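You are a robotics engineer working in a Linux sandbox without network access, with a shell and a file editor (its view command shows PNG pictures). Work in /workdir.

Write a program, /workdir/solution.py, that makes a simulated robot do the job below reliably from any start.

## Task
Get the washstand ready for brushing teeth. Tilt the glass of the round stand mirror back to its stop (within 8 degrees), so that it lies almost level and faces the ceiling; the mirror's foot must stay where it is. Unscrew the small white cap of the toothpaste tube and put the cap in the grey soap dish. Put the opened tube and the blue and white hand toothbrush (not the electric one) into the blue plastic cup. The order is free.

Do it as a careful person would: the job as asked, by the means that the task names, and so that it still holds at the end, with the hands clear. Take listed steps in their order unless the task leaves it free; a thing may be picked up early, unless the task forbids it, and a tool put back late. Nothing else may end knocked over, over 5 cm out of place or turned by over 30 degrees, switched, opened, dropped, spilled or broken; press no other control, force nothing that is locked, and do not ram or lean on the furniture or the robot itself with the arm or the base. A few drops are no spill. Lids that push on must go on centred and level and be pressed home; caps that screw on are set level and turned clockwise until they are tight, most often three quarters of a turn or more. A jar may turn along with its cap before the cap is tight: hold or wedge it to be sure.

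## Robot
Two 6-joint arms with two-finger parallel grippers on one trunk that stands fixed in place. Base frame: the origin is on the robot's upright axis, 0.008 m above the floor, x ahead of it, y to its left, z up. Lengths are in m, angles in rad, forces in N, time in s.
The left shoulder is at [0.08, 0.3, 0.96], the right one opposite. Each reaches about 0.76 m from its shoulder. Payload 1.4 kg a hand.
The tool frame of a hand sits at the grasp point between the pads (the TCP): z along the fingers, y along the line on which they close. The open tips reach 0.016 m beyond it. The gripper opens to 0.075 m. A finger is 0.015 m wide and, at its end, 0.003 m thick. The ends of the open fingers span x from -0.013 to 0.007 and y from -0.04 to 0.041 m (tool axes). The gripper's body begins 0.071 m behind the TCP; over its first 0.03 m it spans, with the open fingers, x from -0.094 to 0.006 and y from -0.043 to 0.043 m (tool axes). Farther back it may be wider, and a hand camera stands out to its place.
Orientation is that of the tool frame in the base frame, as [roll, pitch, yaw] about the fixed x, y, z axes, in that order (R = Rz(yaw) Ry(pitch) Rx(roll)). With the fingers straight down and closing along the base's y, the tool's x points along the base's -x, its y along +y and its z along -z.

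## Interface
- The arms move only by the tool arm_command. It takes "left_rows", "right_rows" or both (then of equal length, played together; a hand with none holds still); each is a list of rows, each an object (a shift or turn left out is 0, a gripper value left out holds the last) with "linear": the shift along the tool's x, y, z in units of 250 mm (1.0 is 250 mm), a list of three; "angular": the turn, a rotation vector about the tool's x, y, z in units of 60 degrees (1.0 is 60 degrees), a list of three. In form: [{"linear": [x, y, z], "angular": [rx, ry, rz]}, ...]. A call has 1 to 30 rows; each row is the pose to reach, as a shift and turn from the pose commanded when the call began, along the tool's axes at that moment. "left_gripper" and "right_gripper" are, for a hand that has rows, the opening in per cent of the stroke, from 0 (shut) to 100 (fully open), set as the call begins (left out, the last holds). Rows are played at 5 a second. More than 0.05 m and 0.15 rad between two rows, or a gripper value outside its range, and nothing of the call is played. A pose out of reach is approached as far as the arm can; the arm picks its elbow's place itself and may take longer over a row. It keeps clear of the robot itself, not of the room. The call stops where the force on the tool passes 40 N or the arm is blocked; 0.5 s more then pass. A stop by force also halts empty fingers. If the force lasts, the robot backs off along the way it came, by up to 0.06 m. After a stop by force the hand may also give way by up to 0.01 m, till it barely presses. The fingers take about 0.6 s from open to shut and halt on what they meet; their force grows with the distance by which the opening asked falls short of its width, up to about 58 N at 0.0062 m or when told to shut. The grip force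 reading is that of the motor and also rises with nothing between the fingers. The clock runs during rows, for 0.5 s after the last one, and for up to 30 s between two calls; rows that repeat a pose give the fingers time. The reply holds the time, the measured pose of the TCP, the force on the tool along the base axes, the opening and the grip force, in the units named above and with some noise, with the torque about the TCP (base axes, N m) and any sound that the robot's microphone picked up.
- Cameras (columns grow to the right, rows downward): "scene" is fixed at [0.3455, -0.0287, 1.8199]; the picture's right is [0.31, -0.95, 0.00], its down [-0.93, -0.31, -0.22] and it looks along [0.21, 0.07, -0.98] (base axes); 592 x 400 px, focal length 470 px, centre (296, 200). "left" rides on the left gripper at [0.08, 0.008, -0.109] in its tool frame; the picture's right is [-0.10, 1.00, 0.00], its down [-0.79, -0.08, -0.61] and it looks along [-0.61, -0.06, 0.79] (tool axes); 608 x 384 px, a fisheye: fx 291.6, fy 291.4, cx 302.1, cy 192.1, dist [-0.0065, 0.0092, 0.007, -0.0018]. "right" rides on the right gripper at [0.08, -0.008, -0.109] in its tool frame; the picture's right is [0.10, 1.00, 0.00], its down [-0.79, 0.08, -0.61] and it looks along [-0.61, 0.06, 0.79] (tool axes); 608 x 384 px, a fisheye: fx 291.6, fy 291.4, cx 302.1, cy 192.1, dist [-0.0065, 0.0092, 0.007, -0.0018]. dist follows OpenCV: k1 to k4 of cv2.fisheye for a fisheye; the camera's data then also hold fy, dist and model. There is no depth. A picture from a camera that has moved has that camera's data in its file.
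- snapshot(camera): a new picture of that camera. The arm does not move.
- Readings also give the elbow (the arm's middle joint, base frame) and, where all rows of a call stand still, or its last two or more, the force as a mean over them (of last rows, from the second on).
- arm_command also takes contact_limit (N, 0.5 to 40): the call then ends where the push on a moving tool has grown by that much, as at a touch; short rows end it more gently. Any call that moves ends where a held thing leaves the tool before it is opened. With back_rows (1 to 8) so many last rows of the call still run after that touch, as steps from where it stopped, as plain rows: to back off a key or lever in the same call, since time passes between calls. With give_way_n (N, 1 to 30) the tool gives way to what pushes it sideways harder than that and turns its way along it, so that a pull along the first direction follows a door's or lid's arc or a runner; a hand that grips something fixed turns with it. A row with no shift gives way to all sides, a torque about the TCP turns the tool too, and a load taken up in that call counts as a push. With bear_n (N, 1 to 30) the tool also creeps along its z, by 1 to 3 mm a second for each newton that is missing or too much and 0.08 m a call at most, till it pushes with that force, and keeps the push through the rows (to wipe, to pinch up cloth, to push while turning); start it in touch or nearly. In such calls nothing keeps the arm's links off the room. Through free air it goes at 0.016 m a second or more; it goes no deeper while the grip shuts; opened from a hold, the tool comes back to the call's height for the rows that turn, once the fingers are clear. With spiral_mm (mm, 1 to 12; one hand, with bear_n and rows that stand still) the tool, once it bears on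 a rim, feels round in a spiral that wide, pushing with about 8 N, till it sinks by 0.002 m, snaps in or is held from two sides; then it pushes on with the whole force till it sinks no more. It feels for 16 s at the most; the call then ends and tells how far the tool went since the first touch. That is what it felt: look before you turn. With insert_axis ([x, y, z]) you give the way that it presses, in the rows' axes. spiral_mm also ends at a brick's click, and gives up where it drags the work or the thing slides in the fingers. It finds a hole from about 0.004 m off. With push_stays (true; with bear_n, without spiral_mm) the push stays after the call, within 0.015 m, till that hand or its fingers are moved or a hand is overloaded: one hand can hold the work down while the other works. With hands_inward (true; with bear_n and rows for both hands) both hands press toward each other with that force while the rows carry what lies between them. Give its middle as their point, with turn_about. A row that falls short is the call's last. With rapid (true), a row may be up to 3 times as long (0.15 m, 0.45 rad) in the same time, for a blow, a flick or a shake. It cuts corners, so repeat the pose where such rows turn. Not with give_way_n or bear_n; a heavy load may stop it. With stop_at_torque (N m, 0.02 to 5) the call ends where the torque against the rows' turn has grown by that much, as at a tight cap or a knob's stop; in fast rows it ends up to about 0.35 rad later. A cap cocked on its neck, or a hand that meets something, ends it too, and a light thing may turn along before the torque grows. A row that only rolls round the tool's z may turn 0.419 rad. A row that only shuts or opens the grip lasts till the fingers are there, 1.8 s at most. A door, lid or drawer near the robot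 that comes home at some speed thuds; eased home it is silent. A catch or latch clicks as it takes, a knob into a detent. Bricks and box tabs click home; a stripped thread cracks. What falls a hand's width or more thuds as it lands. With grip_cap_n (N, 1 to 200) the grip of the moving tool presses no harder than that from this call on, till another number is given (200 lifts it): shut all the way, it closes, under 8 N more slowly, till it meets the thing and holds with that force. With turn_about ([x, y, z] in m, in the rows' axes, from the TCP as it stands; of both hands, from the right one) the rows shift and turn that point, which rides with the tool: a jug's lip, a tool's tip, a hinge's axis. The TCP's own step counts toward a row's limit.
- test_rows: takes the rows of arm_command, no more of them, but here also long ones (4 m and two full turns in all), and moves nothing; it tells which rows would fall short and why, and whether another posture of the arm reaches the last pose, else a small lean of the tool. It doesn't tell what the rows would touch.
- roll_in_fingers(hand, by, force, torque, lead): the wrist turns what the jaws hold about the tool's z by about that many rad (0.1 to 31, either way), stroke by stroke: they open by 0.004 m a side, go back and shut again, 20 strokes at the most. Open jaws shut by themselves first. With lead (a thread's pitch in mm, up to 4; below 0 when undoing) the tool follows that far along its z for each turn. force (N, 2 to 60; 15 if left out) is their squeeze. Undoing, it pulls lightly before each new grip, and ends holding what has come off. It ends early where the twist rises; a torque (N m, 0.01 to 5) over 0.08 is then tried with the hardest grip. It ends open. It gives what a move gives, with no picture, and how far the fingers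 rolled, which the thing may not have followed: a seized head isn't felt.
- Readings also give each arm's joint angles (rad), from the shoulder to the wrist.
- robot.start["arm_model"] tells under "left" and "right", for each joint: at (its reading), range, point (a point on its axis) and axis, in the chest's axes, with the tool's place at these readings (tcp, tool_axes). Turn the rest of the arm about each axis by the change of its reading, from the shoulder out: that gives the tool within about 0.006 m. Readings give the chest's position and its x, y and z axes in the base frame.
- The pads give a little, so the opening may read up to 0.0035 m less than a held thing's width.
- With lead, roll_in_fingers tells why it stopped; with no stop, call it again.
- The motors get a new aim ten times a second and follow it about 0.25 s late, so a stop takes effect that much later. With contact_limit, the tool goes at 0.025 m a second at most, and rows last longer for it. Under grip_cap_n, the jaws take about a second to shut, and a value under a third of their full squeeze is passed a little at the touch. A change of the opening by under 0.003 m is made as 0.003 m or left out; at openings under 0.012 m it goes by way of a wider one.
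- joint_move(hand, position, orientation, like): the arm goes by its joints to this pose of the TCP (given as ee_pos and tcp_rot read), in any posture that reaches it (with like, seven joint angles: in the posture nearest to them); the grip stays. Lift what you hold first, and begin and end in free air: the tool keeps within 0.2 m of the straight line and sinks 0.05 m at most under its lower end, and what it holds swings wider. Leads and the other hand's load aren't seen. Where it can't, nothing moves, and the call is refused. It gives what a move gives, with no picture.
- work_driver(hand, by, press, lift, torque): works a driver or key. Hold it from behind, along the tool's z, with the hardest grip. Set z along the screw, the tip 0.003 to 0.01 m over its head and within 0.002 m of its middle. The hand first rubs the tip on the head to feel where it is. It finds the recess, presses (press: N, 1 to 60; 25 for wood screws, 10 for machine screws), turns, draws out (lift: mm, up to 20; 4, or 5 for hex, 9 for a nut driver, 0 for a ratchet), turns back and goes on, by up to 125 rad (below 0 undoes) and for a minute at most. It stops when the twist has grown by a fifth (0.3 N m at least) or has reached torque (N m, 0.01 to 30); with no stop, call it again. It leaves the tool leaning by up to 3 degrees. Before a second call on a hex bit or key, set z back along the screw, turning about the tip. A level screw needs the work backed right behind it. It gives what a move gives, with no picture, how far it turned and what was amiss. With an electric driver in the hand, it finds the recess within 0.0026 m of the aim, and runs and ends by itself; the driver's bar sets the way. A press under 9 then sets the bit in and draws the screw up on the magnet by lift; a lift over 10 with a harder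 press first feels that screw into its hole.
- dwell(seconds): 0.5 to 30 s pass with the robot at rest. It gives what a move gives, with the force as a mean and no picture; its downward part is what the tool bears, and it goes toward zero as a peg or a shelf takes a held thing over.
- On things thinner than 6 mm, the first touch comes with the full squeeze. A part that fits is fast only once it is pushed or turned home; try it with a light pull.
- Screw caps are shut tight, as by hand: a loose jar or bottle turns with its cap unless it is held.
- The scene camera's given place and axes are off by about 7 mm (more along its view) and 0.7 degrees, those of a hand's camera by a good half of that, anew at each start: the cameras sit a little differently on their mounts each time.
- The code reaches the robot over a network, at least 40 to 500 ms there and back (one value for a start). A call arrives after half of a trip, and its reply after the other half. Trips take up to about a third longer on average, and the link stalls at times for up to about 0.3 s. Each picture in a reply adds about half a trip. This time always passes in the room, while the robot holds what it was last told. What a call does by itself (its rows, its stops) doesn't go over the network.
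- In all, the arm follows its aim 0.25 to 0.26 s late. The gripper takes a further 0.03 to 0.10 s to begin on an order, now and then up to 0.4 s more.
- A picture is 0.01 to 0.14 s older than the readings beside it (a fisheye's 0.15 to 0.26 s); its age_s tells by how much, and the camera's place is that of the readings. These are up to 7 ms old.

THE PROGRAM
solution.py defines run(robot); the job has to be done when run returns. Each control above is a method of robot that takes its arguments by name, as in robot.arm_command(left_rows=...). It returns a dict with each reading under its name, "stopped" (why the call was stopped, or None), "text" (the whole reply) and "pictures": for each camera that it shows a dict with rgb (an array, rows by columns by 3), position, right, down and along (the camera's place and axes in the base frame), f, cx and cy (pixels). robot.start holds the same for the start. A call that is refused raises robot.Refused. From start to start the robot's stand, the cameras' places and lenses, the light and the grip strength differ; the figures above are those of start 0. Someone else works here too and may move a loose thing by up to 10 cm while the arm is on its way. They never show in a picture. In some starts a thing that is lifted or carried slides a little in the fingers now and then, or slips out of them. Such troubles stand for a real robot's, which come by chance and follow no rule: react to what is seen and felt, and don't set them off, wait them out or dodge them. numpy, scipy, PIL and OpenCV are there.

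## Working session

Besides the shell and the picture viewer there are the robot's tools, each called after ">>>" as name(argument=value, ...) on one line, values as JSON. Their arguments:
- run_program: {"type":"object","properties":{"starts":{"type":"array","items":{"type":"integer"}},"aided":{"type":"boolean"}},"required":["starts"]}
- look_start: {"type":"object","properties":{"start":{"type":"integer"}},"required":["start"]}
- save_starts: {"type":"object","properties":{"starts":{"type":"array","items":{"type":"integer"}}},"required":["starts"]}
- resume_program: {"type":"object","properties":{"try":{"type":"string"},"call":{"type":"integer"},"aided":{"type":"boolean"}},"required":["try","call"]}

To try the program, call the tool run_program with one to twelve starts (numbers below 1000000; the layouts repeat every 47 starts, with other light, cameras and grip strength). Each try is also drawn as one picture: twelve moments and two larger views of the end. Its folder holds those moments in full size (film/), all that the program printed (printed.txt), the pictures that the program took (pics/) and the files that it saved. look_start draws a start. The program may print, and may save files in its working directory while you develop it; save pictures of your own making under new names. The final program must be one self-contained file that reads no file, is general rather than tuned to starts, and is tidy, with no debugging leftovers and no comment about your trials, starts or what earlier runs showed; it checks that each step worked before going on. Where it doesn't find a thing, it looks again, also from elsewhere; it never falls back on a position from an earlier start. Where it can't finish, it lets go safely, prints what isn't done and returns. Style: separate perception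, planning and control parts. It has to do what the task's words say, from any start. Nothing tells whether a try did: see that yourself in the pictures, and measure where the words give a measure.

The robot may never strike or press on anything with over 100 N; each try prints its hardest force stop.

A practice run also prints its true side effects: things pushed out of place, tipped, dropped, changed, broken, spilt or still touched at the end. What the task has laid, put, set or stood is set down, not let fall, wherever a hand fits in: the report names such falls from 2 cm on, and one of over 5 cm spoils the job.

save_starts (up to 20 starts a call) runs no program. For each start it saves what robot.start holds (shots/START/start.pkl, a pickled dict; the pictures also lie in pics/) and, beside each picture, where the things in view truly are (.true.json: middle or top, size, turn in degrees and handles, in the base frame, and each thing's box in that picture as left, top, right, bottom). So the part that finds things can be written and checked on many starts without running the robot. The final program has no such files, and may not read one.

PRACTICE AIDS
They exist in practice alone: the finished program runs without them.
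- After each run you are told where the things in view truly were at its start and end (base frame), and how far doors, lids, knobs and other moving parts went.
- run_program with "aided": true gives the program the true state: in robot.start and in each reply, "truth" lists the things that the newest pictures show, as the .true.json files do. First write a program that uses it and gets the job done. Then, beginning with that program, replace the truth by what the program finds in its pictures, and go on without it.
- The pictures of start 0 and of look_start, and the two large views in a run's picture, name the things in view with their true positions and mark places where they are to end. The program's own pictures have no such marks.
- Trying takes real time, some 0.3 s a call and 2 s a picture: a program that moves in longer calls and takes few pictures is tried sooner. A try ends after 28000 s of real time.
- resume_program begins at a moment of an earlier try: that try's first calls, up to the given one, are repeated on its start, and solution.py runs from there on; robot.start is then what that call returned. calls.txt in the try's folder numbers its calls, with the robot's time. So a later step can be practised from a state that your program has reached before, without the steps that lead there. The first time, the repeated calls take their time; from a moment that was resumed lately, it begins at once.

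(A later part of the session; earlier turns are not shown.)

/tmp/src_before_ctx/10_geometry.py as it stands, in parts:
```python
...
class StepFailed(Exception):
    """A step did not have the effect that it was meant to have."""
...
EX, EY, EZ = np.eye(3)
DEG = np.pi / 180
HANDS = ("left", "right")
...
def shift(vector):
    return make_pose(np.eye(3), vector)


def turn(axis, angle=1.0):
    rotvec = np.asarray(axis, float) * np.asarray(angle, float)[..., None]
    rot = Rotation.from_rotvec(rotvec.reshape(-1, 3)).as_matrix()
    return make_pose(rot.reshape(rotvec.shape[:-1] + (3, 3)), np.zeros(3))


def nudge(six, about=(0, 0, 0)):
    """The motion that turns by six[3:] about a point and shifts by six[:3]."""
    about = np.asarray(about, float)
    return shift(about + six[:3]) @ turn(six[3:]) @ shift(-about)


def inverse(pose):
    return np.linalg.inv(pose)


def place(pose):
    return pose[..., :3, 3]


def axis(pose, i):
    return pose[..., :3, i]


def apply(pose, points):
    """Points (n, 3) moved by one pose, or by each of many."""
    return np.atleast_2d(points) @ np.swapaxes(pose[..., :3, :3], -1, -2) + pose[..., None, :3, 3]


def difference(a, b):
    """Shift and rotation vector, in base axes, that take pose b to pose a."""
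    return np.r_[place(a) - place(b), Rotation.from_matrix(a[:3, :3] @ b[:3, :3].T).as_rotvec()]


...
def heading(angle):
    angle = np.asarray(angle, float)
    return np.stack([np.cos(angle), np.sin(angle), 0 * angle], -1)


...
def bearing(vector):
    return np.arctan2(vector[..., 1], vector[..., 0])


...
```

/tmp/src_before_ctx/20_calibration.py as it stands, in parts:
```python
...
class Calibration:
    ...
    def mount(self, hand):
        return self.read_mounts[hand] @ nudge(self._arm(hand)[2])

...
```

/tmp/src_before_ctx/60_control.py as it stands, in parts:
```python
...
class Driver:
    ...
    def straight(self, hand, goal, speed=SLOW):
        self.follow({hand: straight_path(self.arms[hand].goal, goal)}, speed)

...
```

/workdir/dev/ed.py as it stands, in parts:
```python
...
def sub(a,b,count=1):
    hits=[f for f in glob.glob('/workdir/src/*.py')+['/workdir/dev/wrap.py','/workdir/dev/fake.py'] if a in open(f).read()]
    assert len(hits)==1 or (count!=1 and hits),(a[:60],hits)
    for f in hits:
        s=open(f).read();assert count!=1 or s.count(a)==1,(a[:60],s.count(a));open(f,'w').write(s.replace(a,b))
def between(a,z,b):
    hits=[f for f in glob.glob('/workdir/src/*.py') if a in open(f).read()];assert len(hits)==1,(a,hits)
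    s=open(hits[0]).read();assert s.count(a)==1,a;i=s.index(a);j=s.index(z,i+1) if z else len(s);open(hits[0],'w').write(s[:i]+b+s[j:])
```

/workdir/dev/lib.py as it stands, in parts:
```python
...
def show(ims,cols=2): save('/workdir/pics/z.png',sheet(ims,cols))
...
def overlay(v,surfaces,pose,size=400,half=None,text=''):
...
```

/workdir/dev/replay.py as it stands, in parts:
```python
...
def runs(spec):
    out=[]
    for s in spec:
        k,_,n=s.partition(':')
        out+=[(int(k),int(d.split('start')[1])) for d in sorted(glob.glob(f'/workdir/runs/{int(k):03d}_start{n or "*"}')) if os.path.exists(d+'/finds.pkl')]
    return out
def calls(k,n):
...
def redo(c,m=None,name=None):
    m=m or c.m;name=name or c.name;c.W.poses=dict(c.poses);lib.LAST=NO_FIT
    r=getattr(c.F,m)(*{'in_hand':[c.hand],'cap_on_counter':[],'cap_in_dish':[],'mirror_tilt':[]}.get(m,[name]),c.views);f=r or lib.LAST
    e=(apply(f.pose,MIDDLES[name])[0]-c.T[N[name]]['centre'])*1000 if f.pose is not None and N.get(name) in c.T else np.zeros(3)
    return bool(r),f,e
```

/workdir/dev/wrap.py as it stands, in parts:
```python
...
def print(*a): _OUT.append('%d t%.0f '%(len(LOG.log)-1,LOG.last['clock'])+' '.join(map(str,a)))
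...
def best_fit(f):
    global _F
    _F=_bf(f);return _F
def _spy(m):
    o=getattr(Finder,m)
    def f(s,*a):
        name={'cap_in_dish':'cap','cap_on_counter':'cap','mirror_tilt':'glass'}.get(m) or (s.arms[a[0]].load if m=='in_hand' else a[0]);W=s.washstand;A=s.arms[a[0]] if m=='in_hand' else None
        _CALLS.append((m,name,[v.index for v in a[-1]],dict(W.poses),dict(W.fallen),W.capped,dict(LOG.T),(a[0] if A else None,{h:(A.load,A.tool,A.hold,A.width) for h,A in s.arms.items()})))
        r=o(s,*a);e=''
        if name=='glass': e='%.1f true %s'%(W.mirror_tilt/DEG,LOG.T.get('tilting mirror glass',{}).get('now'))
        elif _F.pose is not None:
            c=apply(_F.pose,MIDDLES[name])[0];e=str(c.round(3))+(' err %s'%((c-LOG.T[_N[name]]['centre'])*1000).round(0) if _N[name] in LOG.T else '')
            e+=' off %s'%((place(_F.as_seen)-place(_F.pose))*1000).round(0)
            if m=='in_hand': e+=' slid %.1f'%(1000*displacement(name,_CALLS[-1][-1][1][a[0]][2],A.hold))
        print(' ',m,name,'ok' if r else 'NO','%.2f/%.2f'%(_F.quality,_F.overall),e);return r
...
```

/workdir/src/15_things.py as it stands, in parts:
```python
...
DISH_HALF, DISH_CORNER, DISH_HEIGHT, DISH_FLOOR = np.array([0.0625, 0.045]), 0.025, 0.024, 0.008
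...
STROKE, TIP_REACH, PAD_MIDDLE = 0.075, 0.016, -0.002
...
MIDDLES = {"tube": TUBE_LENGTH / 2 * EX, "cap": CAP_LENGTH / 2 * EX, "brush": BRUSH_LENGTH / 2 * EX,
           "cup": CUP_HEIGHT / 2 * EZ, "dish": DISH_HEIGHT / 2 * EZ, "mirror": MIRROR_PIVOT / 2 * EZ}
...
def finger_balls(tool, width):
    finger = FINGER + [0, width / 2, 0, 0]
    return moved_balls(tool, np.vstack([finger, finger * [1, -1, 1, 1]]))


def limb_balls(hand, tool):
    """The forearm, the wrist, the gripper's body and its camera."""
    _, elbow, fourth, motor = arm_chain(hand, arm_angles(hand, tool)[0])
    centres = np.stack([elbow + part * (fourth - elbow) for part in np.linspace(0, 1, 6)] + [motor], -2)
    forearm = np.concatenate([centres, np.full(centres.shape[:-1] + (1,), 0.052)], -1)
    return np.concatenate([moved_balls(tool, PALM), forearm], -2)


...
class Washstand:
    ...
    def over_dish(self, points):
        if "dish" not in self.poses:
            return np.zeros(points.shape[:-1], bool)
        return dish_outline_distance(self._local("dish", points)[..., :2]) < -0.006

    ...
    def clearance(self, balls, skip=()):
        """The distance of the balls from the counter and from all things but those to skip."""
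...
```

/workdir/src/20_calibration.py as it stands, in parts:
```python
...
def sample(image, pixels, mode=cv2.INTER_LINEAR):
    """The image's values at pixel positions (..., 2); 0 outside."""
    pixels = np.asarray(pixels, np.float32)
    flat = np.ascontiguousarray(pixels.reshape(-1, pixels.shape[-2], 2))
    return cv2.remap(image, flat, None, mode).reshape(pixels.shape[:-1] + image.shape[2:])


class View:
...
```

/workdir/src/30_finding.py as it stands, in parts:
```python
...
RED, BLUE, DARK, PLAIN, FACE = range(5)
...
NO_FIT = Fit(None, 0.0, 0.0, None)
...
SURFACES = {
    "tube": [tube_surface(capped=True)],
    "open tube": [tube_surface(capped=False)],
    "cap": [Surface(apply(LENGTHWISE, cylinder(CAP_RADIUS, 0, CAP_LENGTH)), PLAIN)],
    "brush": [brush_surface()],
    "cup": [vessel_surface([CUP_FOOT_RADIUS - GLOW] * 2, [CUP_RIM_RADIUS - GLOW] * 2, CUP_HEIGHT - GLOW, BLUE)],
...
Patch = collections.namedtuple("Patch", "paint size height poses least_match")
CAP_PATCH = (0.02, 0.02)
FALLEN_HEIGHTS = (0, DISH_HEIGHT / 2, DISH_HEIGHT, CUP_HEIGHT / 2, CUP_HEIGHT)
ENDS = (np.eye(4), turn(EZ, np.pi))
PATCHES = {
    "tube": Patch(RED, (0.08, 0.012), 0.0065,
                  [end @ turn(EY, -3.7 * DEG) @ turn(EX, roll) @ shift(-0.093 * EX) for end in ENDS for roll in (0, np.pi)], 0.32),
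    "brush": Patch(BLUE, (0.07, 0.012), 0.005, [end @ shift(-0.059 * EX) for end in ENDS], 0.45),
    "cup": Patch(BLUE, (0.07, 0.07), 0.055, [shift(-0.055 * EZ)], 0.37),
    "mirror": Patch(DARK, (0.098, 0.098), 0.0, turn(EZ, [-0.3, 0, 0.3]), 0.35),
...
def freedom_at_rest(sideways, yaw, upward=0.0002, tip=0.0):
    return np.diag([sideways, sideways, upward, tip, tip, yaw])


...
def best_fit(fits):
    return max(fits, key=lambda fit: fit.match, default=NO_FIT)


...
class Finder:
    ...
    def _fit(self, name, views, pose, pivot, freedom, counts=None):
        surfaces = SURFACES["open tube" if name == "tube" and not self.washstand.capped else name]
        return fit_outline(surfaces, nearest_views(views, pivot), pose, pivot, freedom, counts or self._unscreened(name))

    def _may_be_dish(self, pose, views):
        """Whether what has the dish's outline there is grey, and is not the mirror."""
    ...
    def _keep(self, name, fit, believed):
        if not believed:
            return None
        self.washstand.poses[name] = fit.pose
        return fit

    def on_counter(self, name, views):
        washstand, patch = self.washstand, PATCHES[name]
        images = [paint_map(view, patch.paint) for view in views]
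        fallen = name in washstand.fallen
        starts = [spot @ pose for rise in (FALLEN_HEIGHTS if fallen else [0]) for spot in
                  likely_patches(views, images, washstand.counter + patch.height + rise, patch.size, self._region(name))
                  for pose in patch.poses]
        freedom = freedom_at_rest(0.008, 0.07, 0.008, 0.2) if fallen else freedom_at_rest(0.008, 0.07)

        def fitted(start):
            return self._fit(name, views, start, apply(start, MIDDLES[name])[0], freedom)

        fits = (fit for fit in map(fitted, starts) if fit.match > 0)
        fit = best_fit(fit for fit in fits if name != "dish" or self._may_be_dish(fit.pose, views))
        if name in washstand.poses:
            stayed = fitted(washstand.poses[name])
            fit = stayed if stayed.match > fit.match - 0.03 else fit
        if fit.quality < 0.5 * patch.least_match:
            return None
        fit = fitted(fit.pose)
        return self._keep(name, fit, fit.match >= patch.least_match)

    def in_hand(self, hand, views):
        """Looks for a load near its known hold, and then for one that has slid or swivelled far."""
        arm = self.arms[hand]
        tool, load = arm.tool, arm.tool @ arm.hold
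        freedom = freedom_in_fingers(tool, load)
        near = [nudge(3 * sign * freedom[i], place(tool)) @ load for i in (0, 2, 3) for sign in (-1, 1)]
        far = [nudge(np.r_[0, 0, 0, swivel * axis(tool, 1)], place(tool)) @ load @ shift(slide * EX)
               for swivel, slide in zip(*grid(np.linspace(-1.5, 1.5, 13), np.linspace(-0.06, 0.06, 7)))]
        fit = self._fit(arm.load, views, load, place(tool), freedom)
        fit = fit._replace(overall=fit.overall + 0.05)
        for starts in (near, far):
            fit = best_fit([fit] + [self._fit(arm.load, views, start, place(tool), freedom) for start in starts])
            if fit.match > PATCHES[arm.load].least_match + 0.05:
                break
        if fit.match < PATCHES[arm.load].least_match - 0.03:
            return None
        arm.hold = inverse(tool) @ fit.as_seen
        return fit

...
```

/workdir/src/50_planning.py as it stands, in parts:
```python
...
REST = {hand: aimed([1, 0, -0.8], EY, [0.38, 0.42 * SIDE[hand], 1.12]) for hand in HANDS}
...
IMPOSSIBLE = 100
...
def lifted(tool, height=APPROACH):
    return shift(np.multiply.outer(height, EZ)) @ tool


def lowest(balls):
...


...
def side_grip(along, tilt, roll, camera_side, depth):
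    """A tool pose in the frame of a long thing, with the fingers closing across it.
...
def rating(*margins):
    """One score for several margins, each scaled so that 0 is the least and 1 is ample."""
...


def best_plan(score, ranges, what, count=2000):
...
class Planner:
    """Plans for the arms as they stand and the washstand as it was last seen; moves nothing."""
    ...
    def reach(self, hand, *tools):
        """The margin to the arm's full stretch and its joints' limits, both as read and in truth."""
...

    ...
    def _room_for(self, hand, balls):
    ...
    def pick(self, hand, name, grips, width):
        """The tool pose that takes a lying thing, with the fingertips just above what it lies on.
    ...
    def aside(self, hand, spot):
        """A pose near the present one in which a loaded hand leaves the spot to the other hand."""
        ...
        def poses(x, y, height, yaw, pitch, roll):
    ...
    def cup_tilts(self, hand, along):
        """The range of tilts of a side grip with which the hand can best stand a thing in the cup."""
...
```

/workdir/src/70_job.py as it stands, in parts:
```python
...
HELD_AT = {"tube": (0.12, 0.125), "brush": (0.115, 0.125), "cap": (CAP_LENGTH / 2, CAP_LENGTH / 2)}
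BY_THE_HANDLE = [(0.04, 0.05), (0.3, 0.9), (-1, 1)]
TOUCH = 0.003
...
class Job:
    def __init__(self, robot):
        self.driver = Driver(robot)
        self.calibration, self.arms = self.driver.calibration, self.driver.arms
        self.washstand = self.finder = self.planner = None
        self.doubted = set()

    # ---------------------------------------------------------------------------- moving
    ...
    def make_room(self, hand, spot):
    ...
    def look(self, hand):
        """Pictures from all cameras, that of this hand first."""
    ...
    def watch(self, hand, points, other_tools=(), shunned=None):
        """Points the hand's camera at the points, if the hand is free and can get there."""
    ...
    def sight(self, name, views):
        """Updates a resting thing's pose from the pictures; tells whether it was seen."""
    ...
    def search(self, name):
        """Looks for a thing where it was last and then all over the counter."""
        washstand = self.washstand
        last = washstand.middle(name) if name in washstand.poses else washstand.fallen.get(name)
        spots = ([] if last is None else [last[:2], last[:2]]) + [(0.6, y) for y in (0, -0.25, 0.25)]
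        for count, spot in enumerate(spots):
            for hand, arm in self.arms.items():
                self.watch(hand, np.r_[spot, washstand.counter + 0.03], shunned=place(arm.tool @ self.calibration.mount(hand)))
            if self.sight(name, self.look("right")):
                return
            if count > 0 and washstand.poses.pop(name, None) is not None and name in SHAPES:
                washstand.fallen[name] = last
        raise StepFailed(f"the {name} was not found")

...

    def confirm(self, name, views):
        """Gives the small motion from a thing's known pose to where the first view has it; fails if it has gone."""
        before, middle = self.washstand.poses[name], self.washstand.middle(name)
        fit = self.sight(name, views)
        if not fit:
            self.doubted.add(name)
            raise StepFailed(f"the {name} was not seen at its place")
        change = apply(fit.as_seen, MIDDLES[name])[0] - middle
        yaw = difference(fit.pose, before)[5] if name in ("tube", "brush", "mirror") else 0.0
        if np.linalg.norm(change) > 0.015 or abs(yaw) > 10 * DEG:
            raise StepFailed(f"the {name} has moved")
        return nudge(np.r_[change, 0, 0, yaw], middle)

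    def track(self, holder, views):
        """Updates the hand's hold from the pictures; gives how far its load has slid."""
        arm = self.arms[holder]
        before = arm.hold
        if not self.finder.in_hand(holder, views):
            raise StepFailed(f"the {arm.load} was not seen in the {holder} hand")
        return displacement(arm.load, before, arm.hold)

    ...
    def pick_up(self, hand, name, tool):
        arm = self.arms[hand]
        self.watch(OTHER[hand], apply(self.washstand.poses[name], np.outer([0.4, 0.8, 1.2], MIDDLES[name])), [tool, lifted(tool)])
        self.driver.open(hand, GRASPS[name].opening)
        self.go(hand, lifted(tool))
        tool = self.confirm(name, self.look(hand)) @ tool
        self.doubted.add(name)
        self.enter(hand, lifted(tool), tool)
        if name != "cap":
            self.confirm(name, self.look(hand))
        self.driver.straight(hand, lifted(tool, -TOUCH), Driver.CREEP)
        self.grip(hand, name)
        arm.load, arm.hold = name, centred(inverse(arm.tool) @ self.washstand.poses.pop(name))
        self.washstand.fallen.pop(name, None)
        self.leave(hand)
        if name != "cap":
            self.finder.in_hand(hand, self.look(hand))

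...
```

View /workdir/pics/z.png

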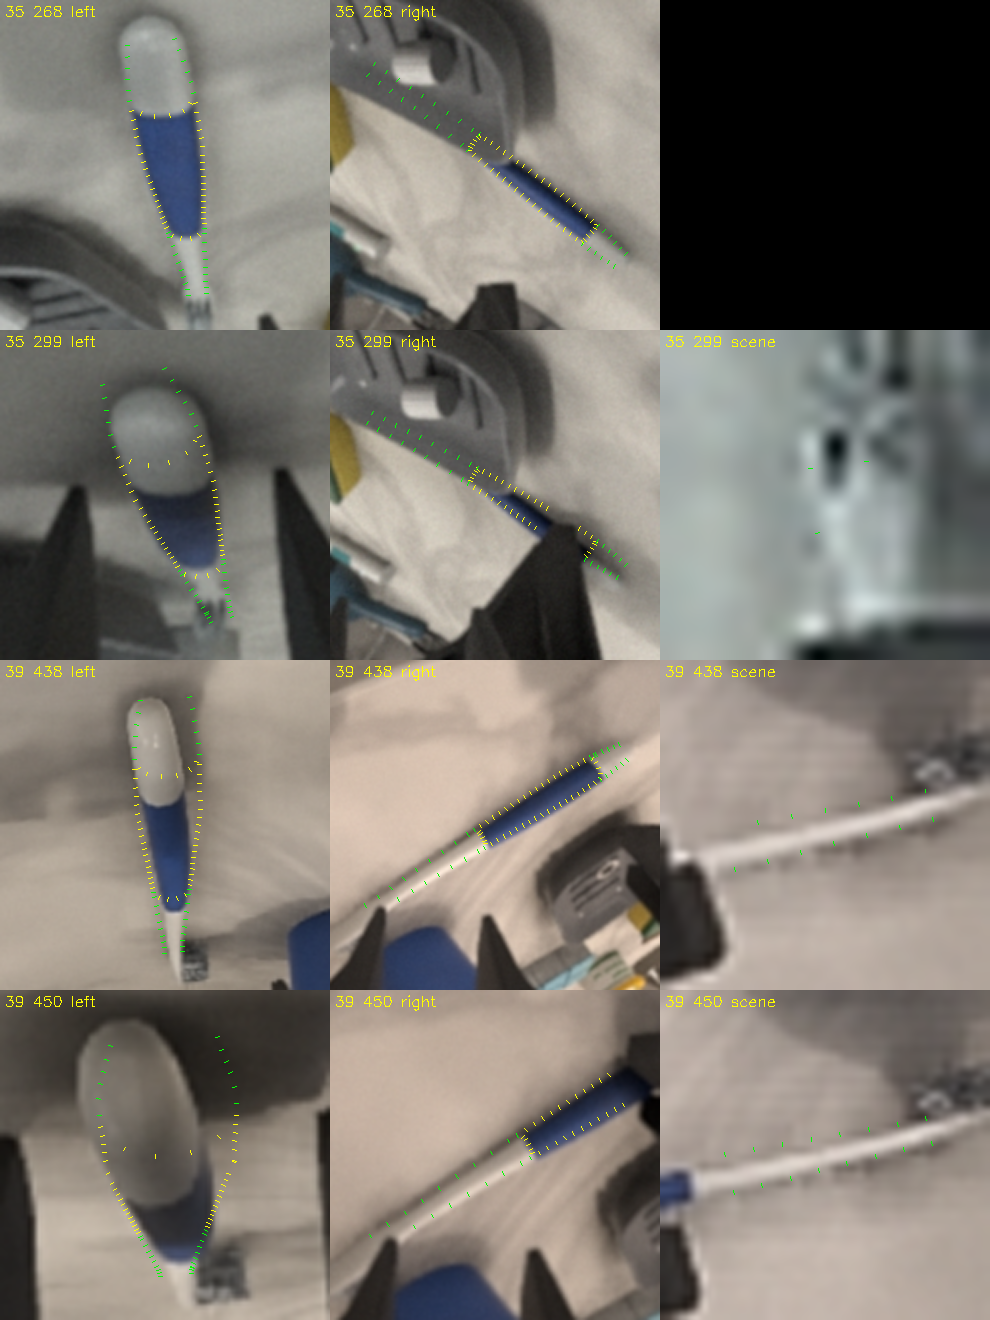

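```bash
cd /workdir/dev && cat ed.py && cat > t2.py <<'E'
from replay import *
ims=[]
for k,n,idx in((14,36,(411,)),(14,37,(324,))):
    for c in calls(k,n):
        if abs(c.i-idx[0])<5 and c.m=='on_counter' and c.name=='brush':
            ok,f,e=redo(c);print(n,c.i,ok,f.quality,f.overall,e,c.T['spare toothbrush'],f.pose)
            ims+=[overlay(v,SURFACES['brush'],f.pose,size=400,half=90,text=f'{n} {c.i} {v.camera}') for v in c.views]
show(ims,3)
E
OMP_NUM_THREADS=1 python3 t2.py; grep -E "^1[3-7][0-9] " ../runs/014_start37/out.txt | cut -c1-150
```

```text
import glob
def sub(a,b,count=1):
    hits=[f for f in glob.glob('/workdir/src/*.py')+['/workdir/dev/wrap.py','/workdir/dev/fake.py'] if a in open(f).read()]
    assert len(hits)==1 or (count!=1 and hits),(a[:60],hits)
    for f in hits:
        s=open(f).read();assert count!=1 or s.count(a)==1,(a[:60],s.count(a));open(f,'w').write(s.replace(a,b))
def between(a,z,b):
    hits=[f for f in glob.glob('/workdir/src/*.py') if a in open(f).read()];assert len(hits)==1,(a,hits)
    s=open(hits[0]).read();assert s.count(a)==1,a;i=s.index(a);j=s.index(z,i+1) if z else len(s);open(hits[0],'w').write(s[:i]+b+s[j:])
36 408 True 0.6533837210126886 0.6165011884856151 [-0.5391  0.0066 -3.1318] {'name': 'spare toothbrush', 'centre': [0.737, -0.15, 0.782], 'size': [0.19, 0.015, 0.017], 'yaw': 38.0, 'tilt': 0, 'foot_top_z': [0.774, 0.79], 'handles': [[0.707, -0.174, 0.778]]} [[ 0.7976 -0.5957 -0.0948  0.6607]
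 [ 0.6023  0.7783  0.1776 -0.2072]
 [-0.032  -0.1987  0.9795  0.7819]
 [ 0.      0.      0.      1.    ]]
37 321 True 0.5997490507123644 0.6328703303000701 [ 0.0576  1.222  -2.9413] {'name': 'spare toothbrush', 'centre': [0.696, -0.135, 0.805], 'size': [0.19, 0.015, 0.017], 'yaw': -62.0, 'tilt': 16, 'foot_top_z': [0.795, 0.816], 'handles': [[0.679, -0.101, 0.801]]} [[ 0.4822  0.8141 -0.3235  0.6502]
 [-0.8758  0.4388 -0.2012 -0.0506]
 [-0.0218  0.3803  0.9246  0.8041]
 [ 0.      0.      0.      1.    ]]
132 t282   in_hand tube ok 0.39/0.51 [ 0.606 -0.026  0.875] err [-0.  1.  0.] off [-1.  1.  0.] slid 3.2
136 t290   grip right  [-0.  -0.   1.1] F [-1.0, 0.3, 0.9] w 0.0164 59.0
138 t297   cap_comes_off right True [ 0.1 -0.  -2.5] F [3.4, 1.5, -0.6] w 0.0164 59.1
144 t311   on_counter dish ok 0.44/0.44 [ 0.738 -0.094  0.785] err [63.  2.  0.] off [-4.  1.  3.]
144 t311 Setback: the dish has moved
148 t316   in_hand tube ok 0.37/0.43 [0.554 0.025 0.846] err [-1.  1.  0.] off [ 2. -1. -0.] slid 3.6
153 t326   on_counter dish ok 0.50/0.50 [ 0.665 -0.096  0.785] err [-10.   0.   0.] off [ 2. -0.  3.]
153 t326 Setback: the dish has moved
157 t332   in_hand tube ok 0.37/0.44 [0.562 0.026 0.848] err [ 0.  2. -0.] off [ 1. -2. -0.] slid 0.1
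162 t342   on_counter dish ok 0.46/0.46 [ 0.739 -0.094  0.785] err [64.  2.  0.] off [-1.  2.  1.]
169 t355   enter right  [ 0.7 -1.3 -0.1] F [3.3, 2.5, -1.6] w 0.0164 58.8
175 t365   on_counter dish ok 0.60/0.60 [ 0.678 -0.095  0.785] err [3. 1. 0.] off [ 5.  4. -2.]
175 t365   cap_in_dish cap NO 0.40/0.40 [ 0.67  -0.111  0.79 ] err [ 16. -13.   1.] off [ 2. -1.  1.]
179 t376   on_counter dish ok 0.57/0.57 [ 0.676 -0.096  0.785] err [1. 0. 0.] off [1. 0. 2.]
179 t376   cap_in_dish cap ok 0.74/0.74 [ 0.654 -0.097  0.79 ] err [0. 1. 1.] off [1. 0. 0.]
```

View /workdir/pics/z.png

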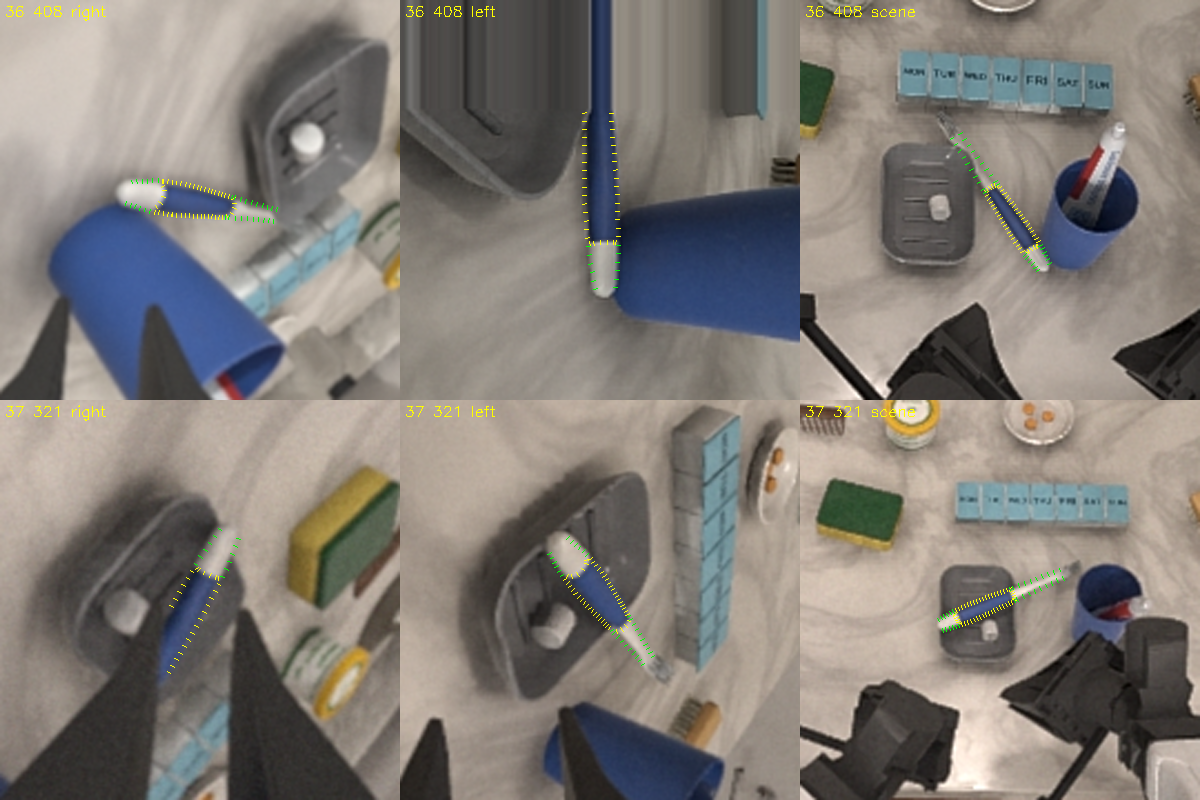

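```bash
cd /workdir/dev && cat > t2.py <<'E'
from replay import *
ims=[]
for c in calls(14,37):
    if c.i in(144,153,162) and c.m=='on_counter' and c.name=='dish':
        ok,f,e=redo(c);print(c.i,ok,f.quality,f.overall,e,c.T['soap dish'],place(c.poses['dish']))
        s=c.F._fit('dish',c.views,c.poses['dish'],place(c.poses['dish']),freedom_at_rest(0.008,0.07));print(' stayed',s.quality,place(s.pose))
        ims+=[overlay(v,SURFACES['dish'],f.pose,size=400,half=60 if v.camera=='scene' else 190,text=f'{c.i} {v.camera}') for v in c.views]
show(ims,3)
E
OMP_NUM_THREADS=1 python3 t2.py
```

```text
144 True 0.4103941135298837 0.4103941135298837 [17.959   2.8846  0.4606] {'name': 'soap dish', 'centre': [0.675, -0.096, 0.785], 'size': [0.125, 0.09, 0.024], 'yaw': -178.0, 'tilt': 0, 'foot_top_z': [0.773, 0.797]} [ 0.6756 -0.0949  0.7733]
 stayed 0.4105973213530174 [ 0.6919 -0.093   0.7734]
153 True 0.5038507264418147 0.5038507264418147 [0.0457 0.8722 0.5211] {'name': 'soap dish', 'centre': [0.675, -0.096, 0.785], 'size': [0.125, 0.09, 0.024], 'yaw': -178.0, 'tilt': 0, 'foot_top_z': [0.773, 0.797]} [ 0.693  -0.0931  0.7735]
 stayed 0.5059676489340409 [ 0.6757 -0.095   0.7735]
162 True 0.4368605996722733 0.4368605996722733 [-2.4532  0.6879  0.6065] {'name': 'soap dish', 'centre': [0.675, -0.096, 0.785], 'size': [0.125, 0.09, 0.024], 'yaw': -178.0, 'tilt': 0, 'foot_top_z': [0.773, 0.797]} [ 0.675  -0.0951  0.7735]
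 stayed 0.43700083220948993 [ 0.6727 -0.0953  0.7736]
```

View /workdir/pics/z.png

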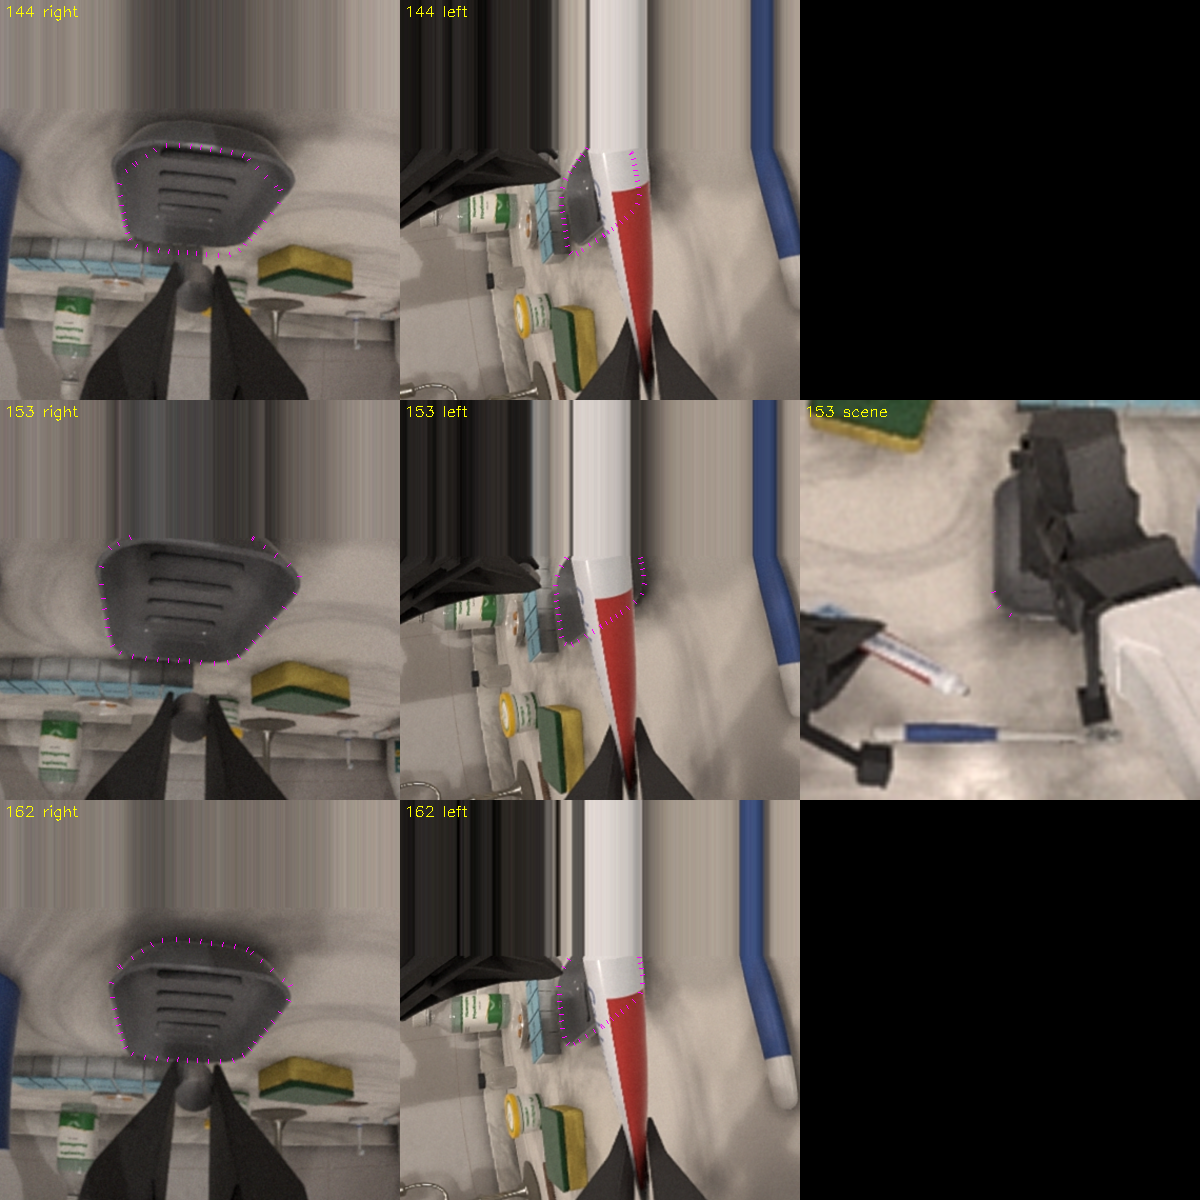

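```bash
cd /workdir/dev && python3 - <<'E'
import sys;sys.path.insert(0,'/workdir/dev')
from ed import *
between('''        freedom = freedom_at_rest(0.008, 0.07, 0.008, 0.2) if fallen''','''    def in_hand(''','''        freedom = freedom_at_rest(0.008, 0.07, 0.008, 0.2) if fallen else freedom_at_rest(0.008, 0.07)
        known = [washstand.poses[name]] if name in washstand.poses else []

        def fitted(start, part=1.0):
            return self._fit(name, views, start, apply(start, MIDDLES[name])[0], part * freedom)

        fits = (fit for fit in map(fitted, starts + known) if fit.quality > 0.5 * patch.least_match)
        fit = best_fit(fit for fit in fits if name != "dish" or self._may_be_dish(fit.pose, views))
        fit = NO_FIT if fit is NO_FIT else fitted(fit.pose)
        stayed = best_fit(fitted(pose, 0.3) for pose in known)
        if stayed.match + STAYING_BONUS > max(fit.match, patch.least_match):
            return self._keep(name, stayed, True)
        return self._keep(name, fit, fit.match > patch.least_match)

''')
sub('''CAP_PATCH = (0.02, 0.02)
''','''STAYING_BONUS = 0.07  # by how much worse a fit may match where the thing was seen before
CAP_PATCH = (0.02, 0.02)
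''')
sub('''    "brush": Patch(BLUE, (0.07, 0.012), 0.005, [end @ shift(-0.059 * EX) for end in ENDS], 0.45),''',
'''    "brush": Patch(BLUE, (0.07, 0.012), 0.005,
                   [end @ side @ shift(-0.059 * EX) for end in ENDS for side in (np.eye(4), ON_EDGE)], 0.45),''')
sub('''ENDS = (np.eye(4), turn(EZ, np.pi))
''','''ENDS = (np.eye(4), turn(EZ, np.pi))
ON_EDGE = shift(0.0025 * EZ) @ turn(EX, np.pi / 2)
''')
sub('''        if name != "cap":
            self.confirm(name, self.look(hand))
        self.driver.straight(hand, lifted(tool, -TOUCH)''','''        self.driver.straight(hand, lifted(tool, -TOUCH)''')
sub('''    pixels = np.asarray(pixels, np.float32)
    flat = np.ascontiguousarray(pixels.reshape(-1, pixels.shape[-2], 2))
    return cv2.remap(image, flat, None, mode).reshape(pixels.shape[:-1] + image.shape[2:])''','''    pixels = np.asarray(pixels, np.float32)
    shape = pixels.shape[:-1] + image.shape[2:]
    if pixels.size == 0:
        return np.zeros(shape, image.dtype)
    return cv2.remap(image, np.ascontiguousarray(pixels.reshape(-1, pixels.shape[-2], 2)), None, mode).reshape(shape)''')
sub("""        r=o(s,*a);e=''
""","""        global _F
        r=o(s,*a);e='';_F=r or _F
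""")
E
cat > evalmove.py <<'E'
from replay import *
import multiprocessing as mp
def one(kn):
    R=[];rng=np.random.default_rng(kn[1])
    for c in calls(*kn):
        if c.m!='on_counter' or c.name not in c.poses or c.i>330 or (ONLY and c.name not in ONLY): continue
        ok,f,e=redo(c);R.append((c.name,0,kn,c.i,ok,f.match,np.linalg.norm(e[:2])))
        P=c.poses[c.name]
        for d in(0.02,0.05):
            c.poses=dict(c.poses);a=bearing(axis(P,0))+rng.choice([0,np.pi,rng.uniform(0,7)])
            c.poses[c.name]=shift(d*heading(a))@P
            ok,f,e=redo(c);R.append((c.name,d,kn,c.i,ok,f.match,np.linalg.norm(e[:2])))
    return R
ONLY=[a for a in sys.argv[1:] if not a[0].isdigit()]
cv2.setNumThreads(0)
with mp.Pool(2,maxtasksperchild=1) as p: R=sum(p.map(one,runs([a for a in sys.argv[1:] if a[0].isdigit()]),1),[])
for key in sorted({r[:2] for r in R}):
    X=[r for r in R if r[:2]==key];A=np.array([r[5:] for r in X if r[4] and r[6]<10])
    print(*key,len(X),'match',np.percentile(A[:,0],[0,10,50]).round(2),'e',np.percentile(A[:,1],[50,90,100]).round(1),'bad',len(X)-len(A),*['\n     %s %d %s %.2f e%.0f'%r[2:] for r in X if not r[4] or r[6]>=10][:6])
E
time OMP_NUM_THREADS=1 python3 evalmove.py 13 14
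```

```text
brush 0 50 match [0.44 0.47 0.57] e [1.4 3.6 8.9] bad 4 
     (14, 34) 328 True 0.55 e13 
     (14, 35) 275 False 0.31 e1 
     (14, 35) 299 False 0.33 e1 
     (14, 35) 324 False 0.32 e1
brush 0.02 50 match [0.45 0.48 0.57] e [1.6 4.  9.8] bad 6 
     (14, 34) 317 True 0.61 e13 
     (14, 35) 275 False 0.29 e18 
     (14, 35) 299 False 0.22 e20 
     (14, 35) 324 False 0.28 e21 
     (14, 38) 250 False 0.32 e19 
     (14, 38) 279 False 0.37 e21
brush 0.05 50 match [0.47 0.49 0.57] e [1.6 4.  9.8] bad 7 
     (14, 34) 317 True 0.61 e13 
     (14, 35) 275 False 0.16 e50 
     (14, 35) 299 False 0.13 e49 
     (14, 35) 324 False 0.13 e49 
     (14, 38) 250 False 0.14 e49 
     (14, 38) 279 False 0.21 e50
cup 0 103 match [0.55 0.6  0.64] e [1.1 2.7 7.2] bad 0
cup 0.02 103 match [0.55 0.59 0.64] e [3.3 6.8 9.5] bad 2 
     (13, 30) 185 True 0.66 e11 
     (14, 34) 183 True 0.68 e10
cup 0.05 103 match [0.55 0.6  0.65] e [1.3 3.5 7.2] bad 0
dish 0 54 match [0.41 0.47 0.58] e [1.6 4.6 7.3] bad 1 
     (14, 36) 144 True 0.45 e10
dish 0.02 54 match [0.46 0.52 0.58] e [3.  5.2 8.8] bad 8 
     (13, 29) 142 True 0.45 e15 
     (13, 30) 141 True 0.47 e11 
     (13, 32) 131 True 0.46 e13 
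     (14, 34) 140 True 0.38 e27 
     (14, 36) 144 True 0.44 e17 
     (14, 37) 144 True 0.41 e18
dish 0.05 54 match [0.42 0.51 0.59] e [1.7 4.3 7.2] bad 6 
     (13, 26) 142 True 0.50 e11 
     (13, 29) 142 True 0.46 e13 
     (14, 36) 144 True 0.44 e53 
     (14, 37) 144 True 0.44 e63 
     (14, 37) 162 True 0.46 e64 
     (14, 38) 141 True 0.43 e46
mirror 0 14 match [0.43 0.45 0.51] e [1.2 3.  8.4] bad 0
mirror 0.02 14 match [0.43 0.45 0.52] e [3.7 4.8 8.3] bad 1 
     (13, 31) 33 True 0.48 e10
mirror 0.05 14 match [0.43 0.45 0.51] e [1.5 2.9 8.3] bad 0
tube 0 20 match [0.4  0.4  0.42] e [1.1 3.7 7. ] bad 0
tube 0.02 20 match [0.38 0.4  0.42] e [1.1 2.4 4.7] bad 1 
     (13, 30) 52 True 0.34 e17
tube 0.05 20 match [0.38 0.4  0.42] e [1.1 4.1 6.8] bad 0
real	5m29.286s
user	10m22.394s
sys	0m10.837s
```

```bash
cd /workdir/dev && python3 - <<'E'
import sys;sys.path.insert(0,'/workdir/dev')
from ed import *
between('''    def confirm(self, name, views):''','''    def track(''','''    def confirm(self, name, views):
        """Gives the small motion from a thing's known pose to where the first view has it; fails if it has gone.

        If it seemed gone from this very place before and a search then found it there, the search is believed.
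        """
        before, middle = self.washstand.poses[name], self.washstand.middle(name)
        fit = self.sight(name, views)
        if fit:
            change = apply(fit.as_seen, MIDDLES[name])[0] - middle
            yaw = difference(fit.pose, before)[5] if name in ("tube", "brush", "mirror") else 0.0
            if np.linalg.norm(change) < 0.015 and abs(yaw) < 10 * DEG:
                return nudge(np.r_[change, 0, 0, yaw], middle)
        if np.linalg.norm(self.missed_at.pop(name, np.inf) - middle) < 0.006:
            self.washstand.poses[name] = before
            return np.eye(4)
        self.missed_at[name] = middle
        self.doubted.add(name)
        raise StepFailed(f"the {name} was not seen at its place")

''')
sub('''        self.doubted = set()
''','''        self.doubted, self.missed_at = set(), {}
''')
sub('''            for hand, arm in self.arms.items():
                self.watch(hand, np.r_[spot, washstand.counter + 0.03], shunned=place(arm.tool @ self.calibration.mount(hand)))
''','''            spot = np.r_[spot, washstand.counter + 0.03]
            for hand, arm in self.arms.items():
                with contextlib.suppress(StepFailed):
                    if arm.load:
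                        self.make_room(hand, spot)
                    self.watch(hand, spot, shunned=place(arm.tool @ self.calibration.mount(hand)))
''')
E
grep -n "def difference" -A8 ../src/10_geometry.py; cat fake.py | head -80
```

```text
75:def difference(a, b):
76-    """Shift and rotation vector, in base axes, that take pose b to pose a."""
77-    return np.r_[place(a) - place(b), Rotation.from_matrix(a[:3, :3] @ b[:3, :3].T).as_rotvec()]
78-
79-
80-def aimed(z, y, pos=(0, 0, 0)):
81-    """The pose with this z axis whose y axis is nearest to y."""
82-    z, y = np.broadcast_arrays(unit(z), y)
83-    x = unit(np.cross(y, z))
# kinematic stand-in for the robot, to catch plain errors before a run
import sys,time;from lib import *
class Fake:
    class Refused(Exception):pass
    def __init__(s,n):
        s.start=dict(start(n),truth=list(truth(n).values()));s.T={h:read_tool(s.start,h) for h in HANDS};s.w={h:0.075 for h in HANDS};s.t=0;s.calls=0;s.pics=0
    def reply(s):
        r=dict(s.start,stopped=None,clock=s.t,text='');s.calls+=1
        for h in HANDS:r.update({h+'_ee_pos':place(s.T[h]),h+'_tcp_rot':Rotation.from_matrix(s.T[h][:3,:3]).as_euler('xyz'),h+'_gripper_width':s.w[h]})
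        return r
    def arm_command(s,**k):
        for h in HANDS:
            T0=s.T[h];assert len(k.get(h+'_rows',[]))<=30
            for r in k.get(h+'_rows',[]):
                T=T0@make_pose(Rotation.from_rotvec(np.array(r['angular'])*np.pi/3).as_matrix(),np.array(r['linear'])*.25);e=np.linalg.norm(difference(T,s.T[h]).reshape(2,3),axis=1);assert e[0]<0.05 and e[1]<0.15,e;s.T[h]=T;s.t+=0.2
            if h+'_gripper' in k:s.w[h]=max(0.014,k[h+'_gripper']*0.00075)
        s.t+=0.5;return s.reply()
    def snapshot(s,camera):s.pics+=1;return {'pictures':s.start['pictures']}
    def __getattr__(s,n):return lambda **k:s.reply()
Arm.FRICTION_LAG=Arm.GEAR_PLAY=np.zeros(6)
def av(s,*a):s.errors[6]=truth(n)['plastic cup']['foot_top_z'][0]-0.78;return True
Calibration.add_view=av;Calibration.add_fingertips=av;Calibration.view_count=lambda s,h:8
def oc(s,name,views):
    P=s.washstand.poses.setdefault(name,counter_truth(truth(n))[name]);return Fit(P,1,1,P)
Job.review=lambda s:s.doubted.clear() or [ic(s.finder,k,0) for k in ('tube','brush') if s.washstand.cup_holds(k)]
Finder.on_counter=oc;Finder.in_hand=Finder.in_cup=Finder.cap_in_dish=lambda *a:True
def mt(s,v):s.washstand.mirror_tilt=MIRROR_STOP;return True
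Finder.mirror_tilt=mt
def ic(s,name,v):
    W=s.washstand;P=W.poses[name];floor=place(W.poses['cup'])+CUP_FLOOR*EZ;way=bearing(axis(P,0))
    W.poses[name]=standing(floor-0.017*heading(way),0.044*heading(way)+0.1*EZ,way+np.pi/2);return True
Finder.in_cup=ic
def map_counter(scene,height):
    M=counter_truth(truth(n))['mirror'];L=apply(inverse(M),map_points(height));e=np.minimum(L[...,0]+0.16,np.minimum(L[...,1]+0.7,0.2-L[...,1]))
    return Washstand(height,e,np.minimum(e,0.1-L[...,0]))
if __name__=='__main__':
  for n in map(int,sys.argv[1:]):
    t=time.time();f=Fake(n);print(n,end=' ');run(f);print('   clock %.0f calls %d pics %d cpu %.0f'%(f.t,f.calls,f.pics,time.time()-t),flush=True)
```

```bash
cd /workdir/dev && python3 - <<'E'
import sys;sys.path.insert(0,'/workdir/dev')
from ed import *
between('''    def pick(self, hand, name, grips, width):''','''    def aside(''','''    def pick(self, hand, name, grips, width):
        """The tool pose that takes a lying thing, with the fingertips just above what it lies on.

        grips holds the ranges of along, tilt and camera_side, as side_grip takes them.
        """
        washstand, pose = self.washstand, self.washstand.poses[name]
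        level = pose @ turn(EX, np.arctan2(-pose[2, 1], pose[2, 2]))

        def tools(along, tilt, camera_side, roll, askew):
            tool = level @ shift(np.multiply.outer(along, EX)) @ turn(EZ, askew) @ side_grip(0, tilt, roll, camera_side, 0.004)
            ground = washstand.counter + DISH_FLOOR * washstand.over_dish(place(tool))
            tips = np.minimum(lowest(finger_balls(tool, 0.01)), lowest(finger_balls(tool, width)) + 0.002)
            return lifted(tool, np.maximum(ground - tips, 0))

        def score(trials):
            along, tilt, _, roll, askew = trials.T
            tool = tools(*trials.T)
            way = np.array([tool, lifted(tool)])
            depth = place(inverse(tool) @ pose @ shift(np.outer(along, EX)))[:, 2]
            value = rating(self.reach(hand, *way), self._room_for(hand, limb_balls(hand, way)).min(0) / 0.02,
                           washstand.clearance(finger_balls(tool, width), ("counter", name)) / 0.01 + 0.3)
            global DBG;DBG=depth,trials
            value -= IMPOSSIBLE * (depth > TIP_REACH) + 1000 * np.maximum(depth - TIP_REACH, 0)
            return value - 8 * np.hypot(roll, 0.1) - 0.5 * tilt**2 - (0 if name == "cap" else 12 * askew**2)

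        ranges = grips + [(-50 * DEG, 50 * DEG), (-np.pi, np.pi) if name == "cap" else (-0.4, 0.4)]
        choice = best_plan(score, ranges, f"for the {hand} hand to pick up the {name}")
        score(choice[None])
        return tools(*choice)

''')
E
cat > t3.py <<'E'
from replay import *
import lib,time
np.set_printoptions(precision=3,suppress=True)
def setup(k,n,i):
    for c in calls(k,n):
        if c.i>=i and c.m=='on_counter' and c.name=='brush':
            redo(c);cal=c.views[0].cal
            arms={h:types.SimpleNamespace(load=None,tool=REST[h],goal=REST[h],hold=None,width=0.035,hand=h) for h in HANDS}
            return Planner(cal,arms,c.W)
def tryall(P,name='brush'):
    m=MIDDLES[name][0];tilts=P.cup_tilts('right',0.115)
    ways=[('left',BY_THE_HANDLE),('right',[HELD_AT[name],tilts,(-1,-1)])]+[(h,[(lo*m,hi*m),(-0.44,1.05),(-1,1)]) for lo,hi in((1,1.3),(0.3,1.7)) for h in HANDS]+[(h,[(0.2*m,1.7*m),(-1.05,1.05),(-1,1)]) for h in HANDS]
    for j,(h,g) in enumerate(ways):
      for w in (0.035,0.024):
        try: P.pick(h,name,g,w);print(' ',j,h,w,lib.DBG[0]*1000,lib.DBG[1][0]);break
        except StepFailed: pass
if __name__=='__main__':
  for k,n,i in((14,36,408),(14,37,321),(14,35,259),(14,39,381),(14,39,430),(13,30,0)):
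    P=setup(k,n,i);print(n,i,P.washstand.middle('brush'),bearing(axis(P.washstand.poses['brush'],0))/DEG);tryall(P)
  P.pick('right','tube',[HELD_AT["tube"], (0.35, 0.9), (1, 1)],0.045);print(lib.DBG)
E
OMP_NUM_THREADS=1 python3 t3.py
```

```text
36 408 [ 0.736 -0.15   0.779] 37.05830945313658
  5 right 0.024 [9.907] [ 0.038  0.712 -0.721 -0.776 -0.128]
  7 right 0.024 [9.328] [ 0.019  0.707 -0.486 -0.837 -0.044]
37 321 [ 0.696 -0.134  0.802] -61.16106382024368
  3 right 0.035 [4.] [ 0.104  0.937 -0.813  0.437  0.194]
  4 left 0.024 [4.] [ 0.028  0.715 -0.502  0.766 -0.284]
  5 right 0.035 [4.] [ 0.062  0.844 -0.437  0.399  0.274]
  6 left 0.035 [4.] [ 0.019  0.933 -0.326  0.52   0.181]
  7 right 0.035 [4.] [ 0.062  0.853 -0.418  0.365  0.305]
35 259 [ 0.652 -0.022  0.786] -15.402656407900716
  0 left 0.035 [10.033] [ 0.04   0.741 -0.422 -0.017 -0.018]
  2 left 0.035 [9.94] [ 0.095  0.867 -0.637 -0.089 -0.006]
  3 right 0.035 [10.186] [ 0.095  0.85  -0.297  0.112  0.104]
  4 left 0.035 [9.858] [ 0.028  0.737 -0.407 -0.006 -0.008]
  5 right 0.035 [10.061] [ 0.028  0.739 -0.375  0.051  0.079]
  6 left 0.035 [9.974] [ 0.019  0.699 -0.094 -0.003 -0.005]
  7 right 0.035 [9.933] [ 0.019  0.738 -0.642  0.049  0.077]
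39 381 [ 0.639 -0.027  0.809] 69.28301304623977
  0 left 0.024 [4.] [ 0.046  0.74   0.174 -0.529  0.264]
  2 left 0.035 [4.] [ 0.124  0.444  0.781 -0.629  0.065]
  3 right 0.035 [4.] [ 0.099  0.933 -0.04  -0.057 -0.179]
  4 left 0.035 [4.] [ 0.162  0.3    0.842 -0.637  0.022]
  5 right 0.035 [4.] [ 0.069  0.886 -0.306 -0.045 -0.145]
  6 left 0.035 [4.] [ 0.162  0.302  0.922 -0.636  0.029]
  7 right 0.035 [4.] [ 0.068  0.886 -0.284 -0.043 -0.14 ]
39 430 [ 0.567 -0.16   0.787] -72.47554006205075
  0 left 0.035 [7.837] [ 0.04   0.786 -0.345  0.046  0.077]
  1 right 0.035 [11.521] [ 0.117 -0.215 -1.     0.273 -0.152]
  2 left 0.035 [9.335] [ 0.095  0.85  -0.573  0.323  0.016]
  3 right 0.035 [9.796] [ 0.124 -0.307  0.465  0.143  0.114]
  4 left 0.035 [7.939] [ 0.028  0.764 -0.448  0.038  0.071]
  5 right 0.035 [9.65] [ 0.142 -0.36   0.392  0.128  0.126]
  6 left 0.035 [8.113] [ 0.019  0.738 -0.039  0.043  0.065]
  7 right 0.035 [9.636] [ 0.143 -0.369  0.012  0.129  0.129]
30 0 [ 0.463 -0.008  0.785] -85.89311490458536Traceback (most recent call last):
  File "/workdir/dev/t3.py", line 19, in <module>
    P=setup(k,n,i);print(n,i,P.washstand.middle('brush'),bearing(axis(P.washstand.poses['brush'],0))/DEG);tryall(P)
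                                                                                                          ~~~~~~^^^
  File "/workdir/dev/t3.py", line 11, in tryall
    m=MIDDLES[name][0];tilts=P.cup_tilts('right',0.115)
                             ~~~~~~~~~~~^^^^^^^^^^^^^^^
  File "/workdir/src/50_planning.py", line 326, in cup_tilts
    tilts, cup = np.linspace(-0.8, 0.1, 19), place(self.washstand.poses["cup"])
                                                   ~~~~~~~~~~~~~~~~~~~~^^^^^^^
KeyError: 'cup'
```

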